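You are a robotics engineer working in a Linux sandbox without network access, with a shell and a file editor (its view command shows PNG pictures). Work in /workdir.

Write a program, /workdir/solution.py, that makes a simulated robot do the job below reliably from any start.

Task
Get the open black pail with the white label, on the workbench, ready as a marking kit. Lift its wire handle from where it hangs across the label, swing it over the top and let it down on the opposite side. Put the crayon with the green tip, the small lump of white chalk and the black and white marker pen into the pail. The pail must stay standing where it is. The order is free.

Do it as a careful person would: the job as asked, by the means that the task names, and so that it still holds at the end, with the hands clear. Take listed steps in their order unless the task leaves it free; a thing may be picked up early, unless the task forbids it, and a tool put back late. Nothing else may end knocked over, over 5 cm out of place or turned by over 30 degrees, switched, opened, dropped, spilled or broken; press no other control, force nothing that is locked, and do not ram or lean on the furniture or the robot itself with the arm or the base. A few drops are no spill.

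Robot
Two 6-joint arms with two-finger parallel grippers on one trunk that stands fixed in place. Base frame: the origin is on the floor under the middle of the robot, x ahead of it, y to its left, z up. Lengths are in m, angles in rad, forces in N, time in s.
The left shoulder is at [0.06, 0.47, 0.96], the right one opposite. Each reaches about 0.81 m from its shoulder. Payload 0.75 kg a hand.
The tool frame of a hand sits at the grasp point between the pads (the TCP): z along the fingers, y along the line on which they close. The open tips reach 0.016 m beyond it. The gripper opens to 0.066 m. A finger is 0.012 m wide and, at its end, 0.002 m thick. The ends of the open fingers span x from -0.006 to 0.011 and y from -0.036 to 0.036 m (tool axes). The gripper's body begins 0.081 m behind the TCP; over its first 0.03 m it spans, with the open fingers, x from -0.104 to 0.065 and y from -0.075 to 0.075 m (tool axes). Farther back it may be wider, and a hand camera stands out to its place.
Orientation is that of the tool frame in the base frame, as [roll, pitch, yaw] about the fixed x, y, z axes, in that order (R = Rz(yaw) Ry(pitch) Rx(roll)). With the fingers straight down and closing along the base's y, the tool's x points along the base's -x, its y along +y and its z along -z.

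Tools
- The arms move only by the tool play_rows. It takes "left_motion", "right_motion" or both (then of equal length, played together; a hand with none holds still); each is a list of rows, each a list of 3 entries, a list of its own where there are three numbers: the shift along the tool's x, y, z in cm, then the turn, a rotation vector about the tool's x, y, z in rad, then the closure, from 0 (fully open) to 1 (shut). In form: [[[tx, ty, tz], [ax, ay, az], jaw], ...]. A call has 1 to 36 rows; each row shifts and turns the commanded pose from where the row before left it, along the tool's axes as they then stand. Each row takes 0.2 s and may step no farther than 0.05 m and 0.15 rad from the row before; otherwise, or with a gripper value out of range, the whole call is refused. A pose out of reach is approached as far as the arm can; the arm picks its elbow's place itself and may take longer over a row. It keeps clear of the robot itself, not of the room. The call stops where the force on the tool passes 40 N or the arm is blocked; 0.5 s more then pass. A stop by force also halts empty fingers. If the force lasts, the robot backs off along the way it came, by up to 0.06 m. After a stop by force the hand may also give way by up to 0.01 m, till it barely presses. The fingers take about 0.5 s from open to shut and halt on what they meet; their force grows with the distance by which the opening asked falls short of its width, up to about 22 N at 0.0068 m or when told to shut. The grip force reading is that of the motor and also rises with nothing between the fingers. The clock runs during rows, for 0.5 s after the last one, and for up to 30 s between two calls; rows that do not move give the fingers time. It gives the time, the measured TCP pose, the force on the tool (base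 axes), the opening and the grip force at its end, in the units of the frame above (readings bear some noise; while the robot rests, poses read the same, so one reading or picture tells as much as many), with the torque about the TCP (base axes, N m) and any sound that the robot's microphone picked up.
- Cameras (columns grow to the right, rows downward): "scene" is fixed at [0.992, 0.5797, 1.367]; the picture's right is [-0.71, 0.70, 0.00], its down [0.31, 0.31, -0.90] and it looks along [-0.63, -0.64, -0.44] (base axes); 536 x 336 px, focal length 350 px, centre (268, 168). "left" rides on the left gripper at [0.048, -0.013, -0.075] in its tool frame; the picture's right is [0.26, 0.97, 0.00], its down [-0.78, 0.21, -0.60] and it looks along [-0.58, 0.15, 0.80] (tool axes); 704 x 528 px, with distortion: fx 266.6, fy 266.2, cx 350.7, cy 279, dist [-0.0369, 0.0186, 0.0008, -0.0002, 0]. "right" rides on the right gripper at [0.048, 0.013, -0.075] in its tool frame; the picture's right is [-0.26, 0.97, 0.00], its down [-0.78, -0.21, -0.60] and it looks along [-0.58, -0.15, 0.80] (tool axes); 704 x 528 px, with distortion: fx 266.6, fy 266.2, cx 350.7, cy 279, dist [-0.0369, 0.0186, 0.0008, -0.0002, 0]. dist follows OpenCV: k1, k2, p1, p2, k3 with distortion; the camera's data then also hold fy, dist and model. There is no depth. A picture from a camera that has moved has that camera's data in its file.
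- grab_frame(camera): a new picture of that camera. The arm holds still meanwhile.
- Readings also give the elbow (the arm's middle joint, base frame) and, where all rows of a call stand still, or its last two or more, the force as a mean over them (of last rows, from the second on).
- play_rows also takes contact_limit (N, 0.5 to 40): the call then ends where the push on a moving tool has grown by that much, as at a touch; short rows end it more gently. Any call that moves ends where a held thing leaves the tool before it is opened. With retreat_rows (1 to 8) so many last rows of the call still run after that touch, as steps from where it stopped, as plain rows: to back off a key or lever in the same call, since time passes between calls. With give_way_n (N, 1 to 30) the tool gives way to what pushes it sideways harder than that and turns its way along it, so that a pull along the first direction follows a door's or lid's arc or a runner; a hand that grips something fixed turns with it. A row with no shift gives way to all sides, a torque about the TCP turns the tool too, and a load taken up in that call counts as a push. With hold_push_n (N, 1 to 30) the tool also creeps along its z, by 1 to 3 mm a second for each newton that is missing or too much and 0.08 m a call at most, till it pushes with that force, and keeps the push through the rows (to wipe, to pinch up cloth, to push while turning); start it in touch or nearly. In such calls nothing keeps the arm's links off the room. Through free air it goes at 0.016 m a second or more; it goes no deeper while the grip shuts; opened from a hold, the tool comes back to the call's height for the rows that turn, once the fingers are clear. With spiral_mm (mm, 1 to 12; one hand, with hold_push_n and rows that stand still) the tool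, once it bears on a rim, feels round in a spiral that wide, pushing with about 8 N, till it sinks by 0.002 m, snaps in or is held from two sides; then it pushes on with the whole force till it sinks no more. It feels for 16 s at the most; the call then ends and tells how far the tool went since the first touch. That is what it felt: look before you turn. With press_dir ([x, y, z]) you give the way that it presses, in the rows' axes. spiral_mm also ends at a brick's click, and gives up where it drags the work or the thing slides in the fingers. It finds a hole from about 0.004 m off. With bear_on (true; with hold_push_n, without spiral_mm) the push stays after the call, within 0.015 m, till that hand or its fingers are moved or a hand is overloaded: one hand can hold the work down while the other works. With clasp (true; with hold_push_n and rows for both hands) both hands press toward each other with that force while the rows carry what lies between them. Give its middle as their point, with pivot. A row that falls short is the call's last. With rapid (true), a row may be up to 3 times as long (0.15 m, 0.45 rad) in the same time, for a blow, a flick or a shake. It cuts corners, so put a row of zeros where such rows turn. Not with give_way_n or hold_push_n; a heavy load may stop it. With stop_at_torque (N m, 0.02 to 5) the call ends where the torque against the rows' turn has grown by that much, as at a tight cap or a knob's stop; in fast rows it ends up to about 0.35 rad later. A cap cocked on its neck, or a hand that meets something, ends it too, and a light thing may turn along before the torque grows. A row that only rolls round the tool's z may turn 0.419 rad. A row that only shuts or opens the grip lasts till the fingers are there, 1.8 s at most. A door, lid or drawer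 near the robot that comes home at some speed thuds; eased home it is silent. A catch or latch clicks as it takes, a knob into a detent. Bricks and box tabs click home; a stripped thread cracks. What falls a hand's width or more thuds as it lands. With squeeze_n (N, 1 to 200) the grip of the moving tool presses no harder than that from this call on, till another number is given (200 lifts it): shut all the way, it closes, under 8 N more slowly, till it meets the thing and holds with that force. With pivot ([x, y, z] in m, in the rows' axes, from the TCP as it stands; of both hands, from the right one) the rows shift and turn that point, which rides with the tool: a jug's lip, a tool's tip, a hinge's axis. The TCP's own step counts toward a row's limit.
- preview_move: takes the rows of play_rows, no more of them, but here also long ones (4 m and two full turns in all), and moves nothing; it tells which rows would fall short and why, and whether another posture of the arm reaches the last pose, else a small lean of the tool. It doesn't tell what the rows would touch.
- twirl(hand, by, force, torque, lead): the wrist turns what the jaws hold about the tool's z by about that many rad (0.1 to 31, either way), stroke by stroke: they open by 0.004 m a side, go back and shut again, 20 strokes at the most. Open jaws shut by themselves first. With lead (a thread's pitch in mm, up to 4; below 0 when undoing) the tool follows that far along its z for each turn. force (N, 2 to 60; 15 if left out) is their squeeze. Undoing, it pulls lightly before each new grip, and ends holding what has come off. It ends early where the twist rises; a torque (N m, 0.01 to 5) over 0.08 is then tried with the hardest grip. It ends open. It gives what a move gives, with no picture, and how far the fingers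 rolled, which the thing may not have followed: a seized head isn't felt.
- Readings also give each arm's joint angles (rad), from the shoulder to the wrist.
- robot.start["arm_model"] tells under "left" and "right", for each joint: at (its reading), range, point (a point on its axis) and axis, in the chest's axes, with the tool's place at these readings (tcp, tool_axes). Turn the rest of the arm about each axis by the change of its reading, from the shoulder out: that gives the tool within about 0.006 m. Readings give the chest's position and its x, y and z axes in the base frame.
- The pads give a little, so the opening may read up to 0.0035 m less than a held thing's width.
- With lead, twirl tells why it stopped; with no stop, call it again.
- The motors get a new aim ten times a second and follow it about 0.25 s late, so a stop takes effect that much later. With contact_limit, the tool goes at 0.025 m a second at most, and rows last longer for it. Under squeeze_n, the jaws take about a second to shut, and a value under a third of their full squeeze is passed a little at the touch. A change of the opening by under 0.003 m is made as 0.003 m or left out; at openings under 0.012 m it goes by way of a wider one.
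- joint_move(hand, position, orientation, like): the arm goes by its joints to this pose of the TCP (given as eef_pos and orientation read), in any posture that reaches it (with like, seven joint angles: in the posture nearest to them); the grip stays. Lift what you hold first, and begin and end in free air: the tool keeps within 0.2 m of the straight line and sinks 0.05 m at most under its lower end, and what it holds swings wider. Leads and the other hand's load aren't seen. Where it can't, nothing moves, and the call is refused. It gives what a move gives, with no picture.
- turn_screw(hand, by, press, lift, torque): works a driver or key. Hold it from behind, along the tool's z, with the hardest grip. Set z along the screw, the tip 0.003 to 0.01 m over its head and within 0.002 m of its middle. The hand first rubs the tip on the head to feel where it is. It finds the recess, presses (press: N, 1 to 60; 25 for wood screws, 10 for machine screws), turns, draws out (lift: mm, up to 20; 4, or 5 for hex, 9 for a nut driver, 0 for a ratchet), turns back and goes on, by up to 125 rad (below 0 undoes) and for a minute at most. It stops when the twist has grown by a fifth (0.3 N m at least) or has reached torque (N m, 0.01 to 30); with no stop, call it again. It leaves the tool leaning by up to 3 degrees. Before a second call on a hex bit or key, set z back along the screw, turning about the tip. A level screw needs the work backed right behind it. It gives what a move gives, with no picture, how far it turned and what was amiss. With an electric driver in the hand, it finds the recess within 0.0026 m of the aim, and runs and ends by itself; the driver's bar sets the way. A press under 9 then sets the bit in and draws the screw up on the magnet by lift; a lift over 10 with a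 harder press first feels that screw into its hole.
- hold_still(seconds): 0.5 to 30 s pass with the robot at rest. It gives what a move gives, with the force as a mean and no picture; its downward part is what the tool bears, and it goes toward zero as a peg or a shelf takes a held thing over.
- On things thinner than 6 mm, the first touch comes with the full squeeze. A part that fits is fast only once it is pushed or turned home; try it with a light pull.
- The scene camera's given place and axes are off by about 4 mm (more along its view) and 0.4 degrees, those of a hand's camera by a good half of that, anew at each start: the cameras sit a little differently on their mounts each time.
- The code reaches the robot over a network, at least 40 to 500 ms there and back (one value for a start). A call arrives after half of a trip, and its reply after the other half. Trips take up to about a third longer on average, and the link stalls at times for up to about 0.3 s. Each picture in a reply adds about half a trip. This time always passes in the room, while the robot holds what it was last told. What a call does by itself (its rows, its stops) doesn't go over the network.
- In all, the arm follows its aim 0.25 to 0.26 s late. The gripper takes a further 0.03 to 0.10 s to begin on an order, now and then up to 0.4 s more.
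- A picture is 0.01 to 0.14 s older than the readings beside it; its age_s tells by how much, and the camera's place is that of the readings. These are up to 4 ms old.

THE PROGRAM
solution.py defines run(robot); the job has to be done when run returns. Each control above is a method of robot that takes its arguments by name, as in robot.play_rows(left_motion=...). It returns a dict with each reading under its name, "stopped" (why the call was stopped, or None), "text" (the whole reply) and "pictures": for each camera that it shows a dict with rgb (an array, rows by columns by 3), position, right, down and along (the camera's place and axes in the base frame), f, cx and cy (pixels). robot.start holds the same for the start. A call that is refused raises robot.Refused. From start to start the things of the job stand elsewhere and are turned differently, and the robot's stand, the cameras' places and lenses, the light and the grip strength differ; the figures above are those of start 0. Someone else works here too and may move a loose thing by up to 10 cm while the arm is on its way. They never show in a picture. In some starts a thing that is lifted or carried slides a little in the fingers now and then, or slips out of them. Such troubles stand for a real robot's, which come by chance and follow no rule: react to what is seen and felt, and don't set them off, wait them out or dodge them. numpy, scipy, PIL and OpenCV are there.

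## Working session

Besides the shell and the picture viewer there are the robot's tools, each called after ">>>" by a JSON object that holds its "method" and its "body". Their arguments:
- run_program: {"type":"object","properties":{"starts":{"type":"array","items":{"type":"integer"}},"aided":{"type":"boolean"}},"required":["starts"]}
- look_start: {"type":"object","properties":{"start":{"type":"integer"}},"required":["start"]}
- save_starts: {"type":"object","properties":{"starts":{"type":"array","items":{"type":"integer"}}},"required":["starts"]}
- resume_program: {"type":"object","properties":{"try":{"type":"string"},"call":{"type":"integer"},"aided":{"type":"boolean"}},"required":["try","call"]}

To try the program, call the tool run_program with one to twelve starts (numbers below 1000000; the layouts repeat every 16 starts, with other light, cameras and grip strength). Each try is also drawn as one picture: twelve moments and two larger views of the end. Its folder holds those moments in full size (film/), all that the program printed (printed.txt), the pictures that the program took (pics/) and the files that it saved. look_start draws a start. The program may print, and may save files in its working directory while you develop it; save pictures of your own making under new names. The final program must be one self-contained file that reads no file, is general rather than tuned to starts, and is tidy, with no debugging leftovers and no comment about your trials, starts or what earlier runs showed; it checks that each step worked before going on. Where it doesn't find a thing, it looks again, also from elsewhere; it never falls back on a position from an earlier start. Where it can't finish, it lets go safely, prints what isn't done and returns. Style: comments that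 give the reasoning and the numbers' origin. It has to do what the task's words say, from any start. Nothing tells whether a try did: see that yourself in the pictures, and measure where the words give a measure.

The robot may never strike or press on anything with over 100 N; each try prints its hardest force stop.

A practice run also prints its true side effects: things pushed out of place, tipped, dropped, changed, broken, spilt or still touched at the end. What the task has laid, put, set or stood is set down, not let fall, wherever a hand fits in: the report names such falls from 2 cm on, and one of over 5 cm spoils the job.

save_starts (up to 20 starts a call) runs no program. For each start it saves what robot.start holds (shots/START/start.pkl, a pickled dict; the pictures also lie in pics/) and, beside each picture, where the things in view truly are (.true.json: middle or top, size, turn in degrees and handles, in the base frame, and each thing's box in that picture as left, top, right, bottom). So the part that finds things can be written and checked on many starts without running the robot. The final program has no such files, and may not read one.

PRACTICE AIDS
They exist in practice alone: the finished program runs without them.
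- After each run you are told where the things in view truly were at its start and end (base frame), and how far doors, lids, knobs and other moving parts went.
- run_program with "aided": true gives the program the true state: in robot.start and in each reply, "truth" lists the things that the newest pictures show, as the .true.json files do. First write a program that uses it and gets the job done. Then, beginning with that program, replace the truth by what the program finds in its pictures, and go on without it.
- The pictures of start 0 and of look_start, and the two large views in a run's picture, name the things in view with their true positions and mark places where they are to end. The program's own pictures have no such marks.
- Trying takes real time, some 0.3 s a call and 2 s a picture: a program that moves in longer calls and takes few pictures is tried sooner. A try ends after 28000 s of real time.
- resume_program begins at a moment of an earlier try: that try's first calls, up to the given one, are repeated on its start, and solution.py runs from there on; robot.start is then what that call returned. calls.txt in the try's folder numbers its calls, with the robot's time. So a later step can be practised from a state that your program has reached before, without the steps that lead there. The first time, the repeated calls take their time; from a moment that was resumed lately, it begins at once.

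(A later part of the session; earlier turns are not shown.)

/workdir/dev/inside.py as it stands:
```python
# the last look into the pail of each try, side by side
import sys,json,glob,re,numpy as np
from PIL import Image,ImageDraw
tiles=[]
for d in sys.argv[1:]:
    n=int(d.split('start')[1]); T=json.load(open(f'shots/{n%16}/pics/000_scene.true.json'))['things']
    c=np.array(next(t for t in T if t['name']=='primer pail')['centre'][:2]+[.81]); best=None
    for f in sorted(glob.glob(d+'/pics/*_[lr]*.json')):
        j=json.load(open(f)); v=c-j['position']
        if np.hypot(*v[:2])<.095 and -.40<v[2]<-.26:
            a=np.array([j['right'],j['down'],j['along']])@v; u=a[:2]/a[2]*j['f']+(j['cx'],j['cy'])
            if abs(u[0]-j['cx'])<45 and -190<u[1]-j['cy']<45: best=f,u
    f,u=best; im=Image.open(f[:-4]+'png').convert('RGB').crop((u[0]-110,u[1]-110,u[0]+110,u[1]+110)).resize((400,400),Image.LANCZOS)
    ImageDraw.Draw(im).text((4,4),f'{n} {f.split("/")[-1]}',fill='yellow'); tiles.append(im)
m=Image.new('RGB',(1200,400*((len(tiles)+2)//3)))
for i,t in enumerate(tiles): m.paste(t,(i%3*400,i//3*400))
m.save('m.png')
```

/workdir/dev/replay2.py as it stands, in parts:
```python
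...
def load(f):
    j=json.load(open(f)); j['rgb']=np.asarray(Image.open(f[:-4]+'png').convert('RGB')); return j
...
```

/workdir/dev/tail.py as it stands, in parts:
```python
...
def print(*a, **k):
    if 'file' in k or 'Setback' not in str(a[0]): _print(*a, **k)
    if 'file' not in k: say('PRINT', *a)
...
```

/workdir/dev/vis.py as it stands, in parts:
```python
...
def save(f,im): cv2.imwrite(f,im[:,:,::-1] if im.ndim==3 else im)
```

>>> {"method": "run_program", "body": {"starts": [310,311,312,313,314,315]}}

```text
start 310: the program ran to its end; ended at 341 s after 144 calls; force stops 0; side effects: none; picture: runs/040_start310/film.png
truly, at the start (base frame, m): wire handle of the pail middle [0.43, 0.102, 0.919], turned to -0.0 degrees (shut 0.0, open 170.0); marking crayon middle [0.471, -0.272, 0.808], turned -99.0 degrees; primer pail middle [0.393, 0.052, 0.889], turned -100.0 degrees; lump of chalk middle [0.307, -0.156, 0.807], turned -60.0 degrees; marker pen middle [0.369, 0.348, 0.809], turned -118.0 degrees; vice jaw middle [0.285, -0.7, 0.87], slid to -0.0 (shut 0.0, open 0.08); vice screw bar middle [0.21, -0.7, 0.846], turned to -0.0 degrees (shut 0.0, open 200.0)
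truly, at the end (base frame, m): wire handle of the pail middle [0.359, 0.006, 0.99], turned to 170.0 degrees (shut 0.0, open 170.0); primer pail middle [0.392, 0.052, 0.889], turned -100.0 degrees; vice jaw middle [0.285, -0.7, 0.87], slid to -0.0 (shut 0.0, open 0.08); short strap of the bolted bracket middle [0.638, 0.491, 0.826], turned -7.0 degrees; bolted bracket middle [0.647, 0.494, 0.832], turned -7.0 degrees; long strap of the bolted bracket middle [0.645, 0.498, 0.832], turned -7.0 degrees
truly, parts that move: wire handle of the pail turns from 0 (shut) to 170 (open) degrees: -0 at the start, -0 to 170 on the way, 170 at the end; vice jaw slides from 0 (shut) to 80 (open) mm: -0 at the start, -0 to -0 on the way, -0 at the end; vice screw bar turns from 0 (shut) to 200 (open) degrees: -0 at the start, -0 to -0 on the way, -0 at the end; left bench drawer slides from 0 (shut) to 330 (open) mm: 0 at the start, 0 to 0 on the way, 0 at the end; right bench drawer slides from 0 (shut) to 330 (open) mm: 0 at the start, 0 to 0 on the way, 0 at the end

start 311: the program ran to its end; ended at 358 s after 144 calls; force stops 0; side effects: none; picture: runs/040_start311/film.png
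truly, at the start (base frame, m): wire handle of the pail middle [0.475, 0.054, 0.919], turned to -0.0 degrees (shut 0.0, open 170.0); marking crayon middle [0.446, -0.265, 0.808], turned -99.0 degrees; primer pail middle [0.446, -0.002, 0.889], turned -91.0 degrees; lump of chalk middle [0.506, -0.173, 0.807], turned 5.0 degrees; marker pen middle [0.548, 0.428, 0.809], turned 115.0 degrees
truly, at the end (base frame, m): wire handle of the pail middle [0.42, -0.052, 0.99], turned to 170.0 degrees (shut 0.0, open 170.0); primer pail middle [0.445, -0.001, 0.889], turned -90.0 degrees; vice jaw middle [0.335, -0.65, 0.87], slid to -0.0 (shut 0.0, open 0.08)
truly, parts that move: wire handle of the pail turns from 0 (shut) to 170 (open) degrees: -0 at the start, -0 to 170 on the way, 170 at the end; vice jaw slides from 0 (shut) to 80 (open) mm: -0 at the start, -0 to -0 on the way, -0 at the end; vice screw bar turns from 0 (shut) to 200 (open) degrees: -0 at the start, -0 to -0 on the way, -0 at the end; left bench drawer slides from 0 (shut) to 330 (open) mm: 0 at the start, 0 to 0 on the way, 0 at the end; right bench drawer slides from 0 (shut) to 330 (open) mm: 0 at the start, 0 to 0 on the way, 0 at the end

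start 312: the program ran to its end; ended at 363 s after 142 calls; force stops 0; side effects: none; picture: runs/040_start312/film.png
truly, at the start (base frame, m): wire handle of the pail middle [0.401, 0.085, 0.919], turned to -0.0 degrees (shut 0.0, open 170.0); marking crayon middle [0.456, -0.265, 0.808], turned -151.0 degrees; primer pail middle [0.433, 0.139, 0.889], turned 86.0 degrees; lump of chalk middle [0.392, -0.021, 0.807], turned 50.0 degrees; marker pen middle [0.503, 0.372, 0.809], turned 157.0 degrees
truly, at the end (base frame, m): wire handle of the pail middle [0.455, 0.18, 0.99], turned to 170.0 degrees (shut 0.0, open 170.0); primer pail middle [0.428, 0.131, 0.889], turned 88.0 degrees; lump of chalk middle [0.468, 0.132, 0.811], turned -171.0 degrees; marker pen middle [0.419, 0.119, 0.814], turned 149.0 degrees; vice jaw middle [0.335, -0.65, 0.87], slid to -0.0 (shut 0.0, open 0.08); vice screw bar middle [0.26, -0.65, 0.846], turned to -0.0 degrees (shut 0.0, open 200.0)
truly, parts that move: wire handle of the pail turns from 0 (shut) to 170 (open) degrees: -0 at the start, -0 to 170 on the way, 170 at the end; vice jaw slides from 0 (shut) to 80 (open) mm: -0 at the start, -0 to -0 on the way, -0 at the end; vice screw bar turns from 0 (shut) to 200 (open) degrees: -0 at the start, -0 to -0 on the way, -0 at the end; left bench drawer slides from 0 (shut) to 330 (open) mm: 0 at the start, 0 to 0 on the way, 0 at the end; right bench drawer slides from 0 (shut) to 330 (open) mm: 0 at the start, 0 to 0 on the way, 0 at the end

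start 313: the program ran to its end; ended at 529 s after 187 calls; force stops 0; side effects: none; picture: runs/040_start313/film.png
truly, at the start (base frame, m): wire handle of the pail middle [0.531, 0.016, 0.919], turned to -0.0 degrees (shut 0.0, open 170.0); marking crayon middle [0.56, -0.292, 0.808], turned 121.0 degrees; primer pail middle [0.501, -0.039, 0.889], turned -92.0 degrees; lump of chalk middle [0.496, -0.17, 0.807], turned -17.0 degrees; marker pen middle [0.539, 0.149, 0.809], turned -91.0 degrees
truly, at the end (base frame, m): wire handle of the pail middle [0.475, -0.09, 0.99], turned to 170.0 degrees (shut 0.0, open 170.0); primer pail middle [0.501, -0.04, 0.889], turned -91.0 degrees; vice jaw middle [0.385, -0.7, 0.87], slid to -0.0 (shut 0.0, open 0.08); vice screw bar middle [0.31, -0.7, 0.846], turned to -0.0 degrees (shut 0.0, open 200.0)
truly, parts that move: wire handle of the pail turns from 0 (shut) to 170 (open) degrees: -0 at the start, -0 to 170 on the way, 170 at the end; vice jaw slides from 0 (shut) to 80 (open) mm: -0 at the start, -0 to -0 on the way, -0 at the end; vice screw bar turns from 0 (shut) to 200 (open) degrees: -0 at the start, -0 to -0 on the way, -0 at the end; left bench drawer slides from 0 (shut) to 330 (open) mm: 0 at the start, 0 to 0 on the way, 0 at the end; right bench drawer slides from 0 (shut) to 330 (open) mm: 0 at the start, 0 to 0 on the way, 0 at the end
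Setback: the marker pen is not between the fingers.

start 314: the program ran to its end; ended at 406 s after 145 calls; force stops 0; side effects: none; picture: runs/040_start314/film.png
truly, at the start (base frame, m): marking crayon middle [0.482, -0.104, 0.808], turned -29.0 degrees; primer pail middle [0.54, 0.082, 0.889], turned 169.0 degrees; lump of chalk middle [0.477, -0.262, 0.807], turned -180.0 degrees; marker pen middle [0.551, 0.262, 0.809], turned -154.0 degrees; vice jaw middle [0.385, -0.65, 0.87], slid to -0.0 (shut 0.0, open 0.08); vice screw bar middle [0.31, -0.65, 0.846], turned to -0.0 degrees (shut 0.0, open 200.0)
truly, at the end (base frame, m): wire handle of the pail middle [0.497, 0.12, 0.99], turned to 170.0 degrees (shut 0.0, open 170.0); primer pail middle [0.54, 0.084, 0.889], turned 168.0 degrees; vice jaw middle [0.385, -0.65, 0.87], slid to -0.0 (shut 0.0, open 0.08); vice screw bar middle [0.31, -0.65, 0.846], turned to -0.0 degrees (shut 0.0, open 200.0); M8 nut middle [0.672, 0.547, 0.857], turned -7.0 degrees
truly, parts that move: vice jaw slides from 0 (shut) to 80 (open) mm: -0 at the start, -0 to -0 on the way, -0 at the end; vice screw bar turns from 0 (shut) to 200 (open) degrees: -0 at the start, -0 to -0 on the way, -0 at the end; left bench drawer slides from 0 (shut) to 330 (open) mm: 0 at the start, 0 to 0 on the way, 0 at the end; wire handle of the pail turns from 0 (shut) to 170 (open) degrees: -0 at the start, -0 to 170 on the way, 170 at the end; right bench drawer slides from 0 (shut) to 330 (open) mm: 0 at the start, 0 to 0 on the way, 0 at the end

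start 315: the program ran to its end; ended at 372 s after 150 calls; force stops 0; side effects: none; picture: runs/040_start315/film.png
truly, at the start (base frame, m): wire handle of the pail middle [0.41, 0.027, 0.919], turned to -0.0 degrees (shut 0.0, open 170.0); marking crayon middle [0.449, -0.184, 0.808], turned 132.0 degrees; primer pail middle [0.466, -0.002, 0.889], turned 0.0 degrees; lump of chalk middle [0.469, -0.278, 0.807], turned -55.0 degrees; marker pen middle [0.526, 0.357, 0.809], turned 161.0 degrees
truly, at the end (base frame, m): wire handle of the pail middle [0.518, -0.027, 0.99], turned to 170.0 degrees (shut 0.0, open 170.0); primer pail middle [0.468, -0.002, 0.889], turned 0.0 degrees; vice jaw middle [0.385, -0.7, 0.87], slid to -0.0 (shut 0.0, open 0.08); vice screw bar middle [0.31, -0.7, 0.846], turned to -0.0 degrees (shut 0.0, open 200.0)
truly, parts that move: wire handle of the pail turns from 0 (shut) to 170 (open) degrees: -0 at the start, -0 to 170 on the way, 170 at the end; vice jaw slides from 0 (shut) to 80 (open) mm: -0 at the start, -0 to -0 on the way, -0 at the end; vice screw bar turns from 0 (shut) to 200 (open) degrees: -0 at the start, -0 to -0 on the way, -0 at the end; left bench drawer slides from 0 (shut) to 330 (open) mm: 0 at the start, 0 to 0 on the way, 0 at the end; right bench drawer slides from 0 (shut) to 330 (open) mm: 0 at the start, 0 to 0 on the way, 0 at the end
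Setback: the marker pen does not show in the pail.
```

```bash
cd /workdir && python3 dev/inside.py runs/040_*
```

```text
(no output)
```

View /workdir/m.png

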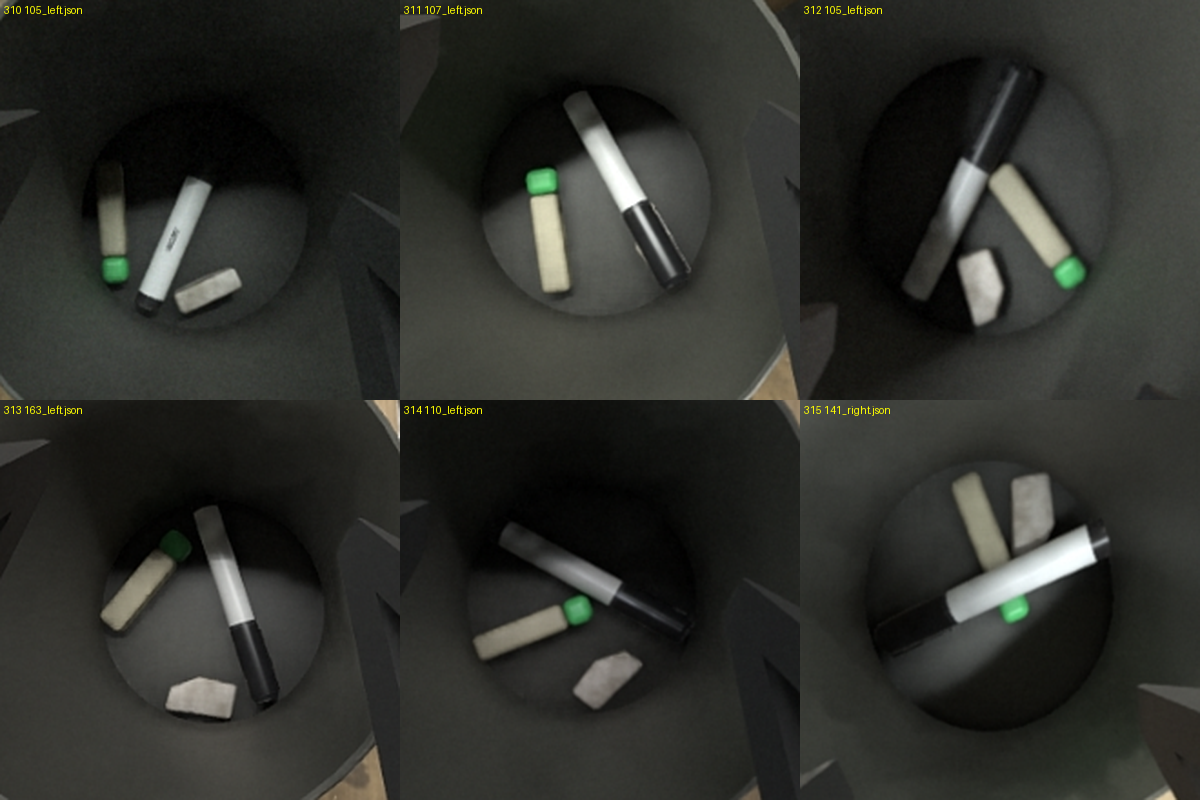

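>>> {"method": "run_program", "body": {"starts": [316,317,318,319]}}

```text
start 316: the program ran to its end; ended at 361 s after 144 calls; force stops 0; side effects: none; picture: runs/041_start316/film.png
truly, at the start (base frame, m): wire handle of the pail middle [0.372, 0.1, 0.919], turned to -0.0 degrees (shut 0.0, open 170.0); marking crayon middle [0.441, -0.292, 0.808], turned -61.0 degrees; primer pail middle [0.434, 0.093, 0.889], turned 20.0 degrees; lump of chalk middle [0.541, -0.081, 0.807], turned -22.0 degrees; marker pen middle [0.503, 0.323, 0.809], turned 162.0 degrees
truly, at the end (base frame, m): wire handle of the pail middle [0.49, 0.087, 0.99], turned to 170.0 degrees (shut 0.0, open 170.0); primer pail middle [0.434, 0.094, 0.889], turned 20.0 degrees; marker pen middle [0.427, 0.071, 0.827], turned 162.0 degrees; vice jaw middle [0.335, -0.7, 0.87], slid to -0.0 (shut 0.0, open 0.08); vice screw bar middle [0.26, -0.7, 0.846], turned to -0.0 degrees (shut 0.0, open 200.0); M8 nut middle [0.626, 0.317, 0.857], turned 8.0 degrees; M8 nut middle [0.639, 0.349, 0.826], turned 8.0 degrees
truly, parts that move: wire handle of the pail turns from 0 (shut) to 170 (open) degrees: -0 at the start, -0 to 170 on the way, 170 at the end; vice jaw slides from 0 (shut) to 80 (open) mm: -0 at the start, -0 to -0 on the way, -0 at the end; vice screw bar turns from 0 (shut) to 200 (open) degrees: -0 at the start, -0 to -0 on the way, -0 at the end; left bench drawer slides from 0 (shut) to 330 (open) mm: 0 at the start, 0 to 0 on the way, 0 at the end; right bench drawer slides from 0 (shut) to 330 (open) mm: 0 at the start, 0 to 0 on the way, 0 at the end

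start 317: the program ran to its end; ended at 369 s after 141 calls; force stops 0; side effects: none; picture: runs/041_start317/film.png
truly, at the start (base frame, m): wire handle of the pail middle [0.436, 0.034, 0.919], turned to -0.0 degrees (shut 0.0, open 170.0); marking crayon middle [0.591, -0.323, 0.808], turned 144.0 degrees; primer pail middle [0.495, 0.013, 0.889], turned 7.0 degrees; lump of chalk middle [0.526, -0.149, 0.807], turned 24.0 degrees; marker pen middle [0.56, 0.271, 0.809], turned 115.0 degrees
truly, at the end (base frame, m): wire handle of the pail middle [0.55, -0.007, 0.99], turned to 170.0 degrees (shut 0.0, open 170.0); primer pail middle [0.497, 0.012, 0.889], turned 7.0 degrees; vice jaw middle [0.435, -0.7, 0.87], slid to -0.0 (shut 0.0, open 0.08); vice screw bar middle [0.36, -0.7, 0.846], turned to -0.0 degrees (shut 0.0, open 200.0)
truly, parts that move: wire handle of the pail turns from 0 (shut) to 170 (open) degrees: -0 at the start, -0 to 170 on the way, 170 at the end; vice jaw slides from 0 (shut) to 80 (open) mm: -0 at the start, -0 to -0 on the way, -0 at the end; vice screw bar turns from 0 (shut) to 200 (open) degrees: -0 at the start, -0 to -0 on the way, -0 at the end; left bench drawer slides from 0 (shut) to 330 (open) mm: 0 at the start, 0 to 0 on the way, 0 at the end; right bench drawer slides from 0 (shut) to 330 (open) mm: 0 at the start, 0 to 0 on the way, 0 at the end

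start 318: the program ran to its end; ended at 373 s after 144 calls; force stops 0; side effects: none; picture: runs/041_start318/film.png
truly, at the start (base frame, m): wire handle of the pail middle [0.422, 0.085, 0.919], turned to -0.0 degrees (shut 0.0, open 170.0); marking crayon middle [0.538, -0.351, 0.808], turned -114.0 degrees; primer pail middle [0.391, 0.03, 0.889], turned -93.0 degrees; lump of chalk middle [0.482, -0.161, 0.807], turned 155.0 degrees; marker pen middle [0.534, 0.194, 0.809], turned -52.0 degrees
truly, at the end (base frame, m): wire handle of the pail middle [0.362, -0.021, 0.99], turned to 170.0 degrees (shut 0.0, open 170.0); primer pail middle [0.39, 0.028, 0.889], turned -93.0 degrees; vice jaw middle [0.335, -0.75, 0.87], slid to -0.0 (shut 0.0, open 0.08); vice screw bar middle [0.26, -0.75, 0.846], turned to -0.0 degrees (shut 0.0, open 200.0); M8 nut middle [0.626, 0.267, 0.857], turned 8.0 degrees
truly, parts that move: wire handle of the pail turns from 0 (shut) to 170 (open) degrees: -0 at the start, -0 to 170 on the way, 170 at the end; vice jaw slides from 0 (shut) to 80 (open) mm: -0 at the start, -0 to -0 on the way, -0 at the end; vice screw bar turns from 0 (shut) to 200 (open) degrees: -0 at the start, -0 to -0 on the way, -0 at the end; left bench drawer slides from 0 (shut) to 330 (open) mm: 0 at the start, 0 to 0 on the way, 0 at the end; right bench drawer slides from 0 (shut) to 330 (open) mm: 0 at the start, 0 to 0 on the way, 0 at the end

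start 319: the program ran to its end; ended at 382 s after 144 calls; force stops 0; side effects: none; picture: runs/041_start319/film.png
truly, at the start (base frame, m): wire handle of the pail middle [0.47, 0.1, 0.919], turned to -0.0 degrees (shut 0.0, open 170.0); marking crayon middle [0.554, -0.215, 0.808], turned -168.0 degrees; primer pail middle [0.528, 0.076, 0.889], turned 4.0 degrees; lump of chalk middle [0.5, -0.319, 0.807], turned 57.0 degrees; marker pen middle [0.558, 0.2, 0.809], turned -171.0 degrees
truly, at the end (base frame, m): wire handle of the pail middle [0.581, 0.053, 0.99], turned to 170.0 degrees (shut 0.0, open 170.0); primer pail middle [0.529, 0.075, 0.889], turned 4.0 degrees; vice jaw middle [0.385, -0.7, 0.87], slid to -0.0 (shut 0.0, open 0.08); vice screw bar middle [0.31, -0.7, 0.846], turned to -0.0 degrees (shut 0.0, open 200.0); M8 nut middle [0.672, 0.497, 0.857], turned -7.0 degrees
truly, parts that move: wire handle of the pail turns from 0 (shut) to 170 (open) degrees: -0 at the start, -0 to 170 on the way, 170 at the end; vice jaw slides from 0 (shut) to 80 (open) mm: -0 at the start, -0 to -0 on the way, -0 at the end; vice screw bar turns from 0 (shut) to 200 (open) degrees: -0 at the start, -0 to -0 on the way, -0 at the end; left bench drawer slides from 0 (shut) to 330 (open) mm: 0 at the start, 0 to 0 on the way, 0 at the end; right bench drawer slides from 0 (shut) to 330 (open) mm: 0 at the start, 0 to 0 on the way, 0 at the end
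```

```bash
cd /workdir && python3 dev/inside.py runs/041_* && python3 - <<'E'
import json,glob,numpy as np
from PIL import Image,ImageDraw
m=Image.open('m.png'); c=np.array([.446,-.002,.81]); T=[]
for f in sorted(glob.glob('runs/040_start311/pics/*_[lr]*.json')):
    j=json.load(open(f)); v=c-j['position']
    if np.hypot(*v[:2])<.095 and -.40<v[2]<-.26:
        a=np.array([j['right'],j['down'],j['along']])@v; u=a[:2]/a[2]*j['f']+(j['cx'],j['cy'])
        if abs(u[0]-j['cx'])<45 and -190<u[1]-j['cy']<45:
            im=Image.open(f[:-4]+'png').convert('RGB').crop((u[0]-80,u[1]-80,u[0]+80,u[1]+80)).resize((400,400),Image.LANCZOS); ImageDraw.Draw(im).text((4,4),'311 '+f.split('/')[-1],fill='yellow'); T.append(im)
for i,t in enumerate(T[-2:]): m.paste(t,(400+400*i,400))
m.save('m.png'); print(len(T))
E
```

```text
4
```

View /workdir/m.png

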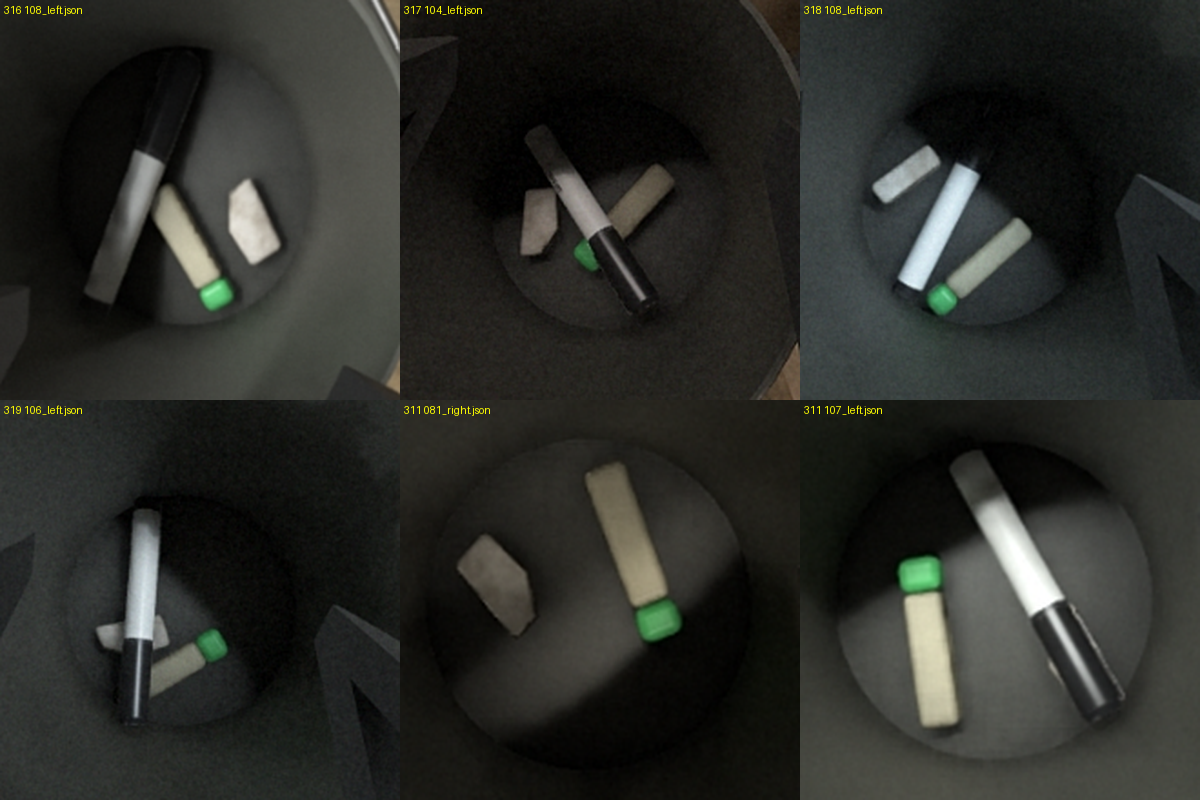

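```bash
cd /workdir; python3 dev/moved.py 304:crayon 308:chalk 309:crayon 313:marker; md5sum solution.py dev/final_c.py runs/041_start319/solution.py; grep -H . runs/039_*/printed.txt runs/04[01]_*/printed.txt | cut -d/ -f2,3 | cut -c1-140; grep -cE "open\(|pickle|truth" solution.py
```

```text
1dde089f6a6a2c3da14cfe5c2cd9c1d4  solution.py
1dde089f6a6a2c3da14cfe5c2cd9c1d4  dev/final_c.py
1dde089f6a6a2c3da14cfe5c2cd9c1d4  runs/041_start319/solution.py
039_start304/printed.txt:Setback: the right arm stopped in row 10 (right hand): the held thing left the tool; the commanded pose is now the 
039_start308/printed.txt:Setback: the chalk is not between the fingers.
039_start309/printed.txt:Setback: the crayon is not between the fingers.
040_start313/printed.txt:Setback: the marker pen is not between the fingers.
040_start315/printed.txt:Setback: the marker pen does not show in the pail.
0
```

View /workdir/m.png

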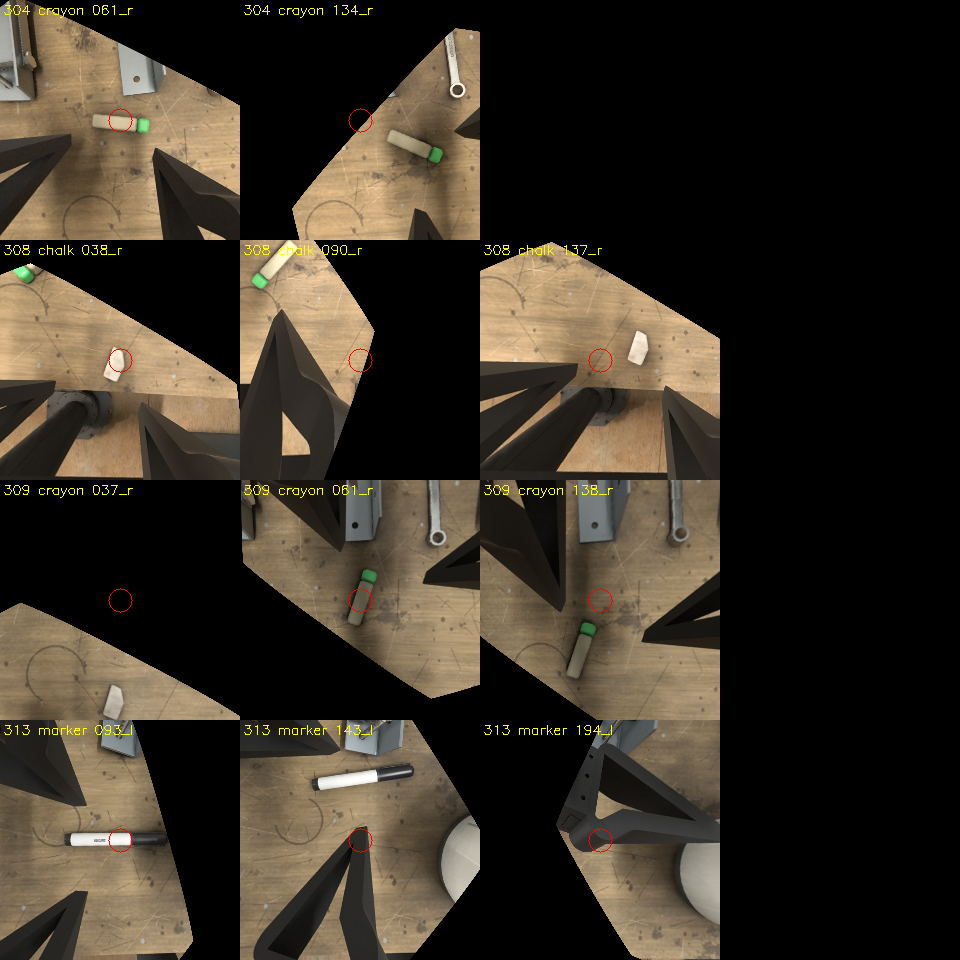

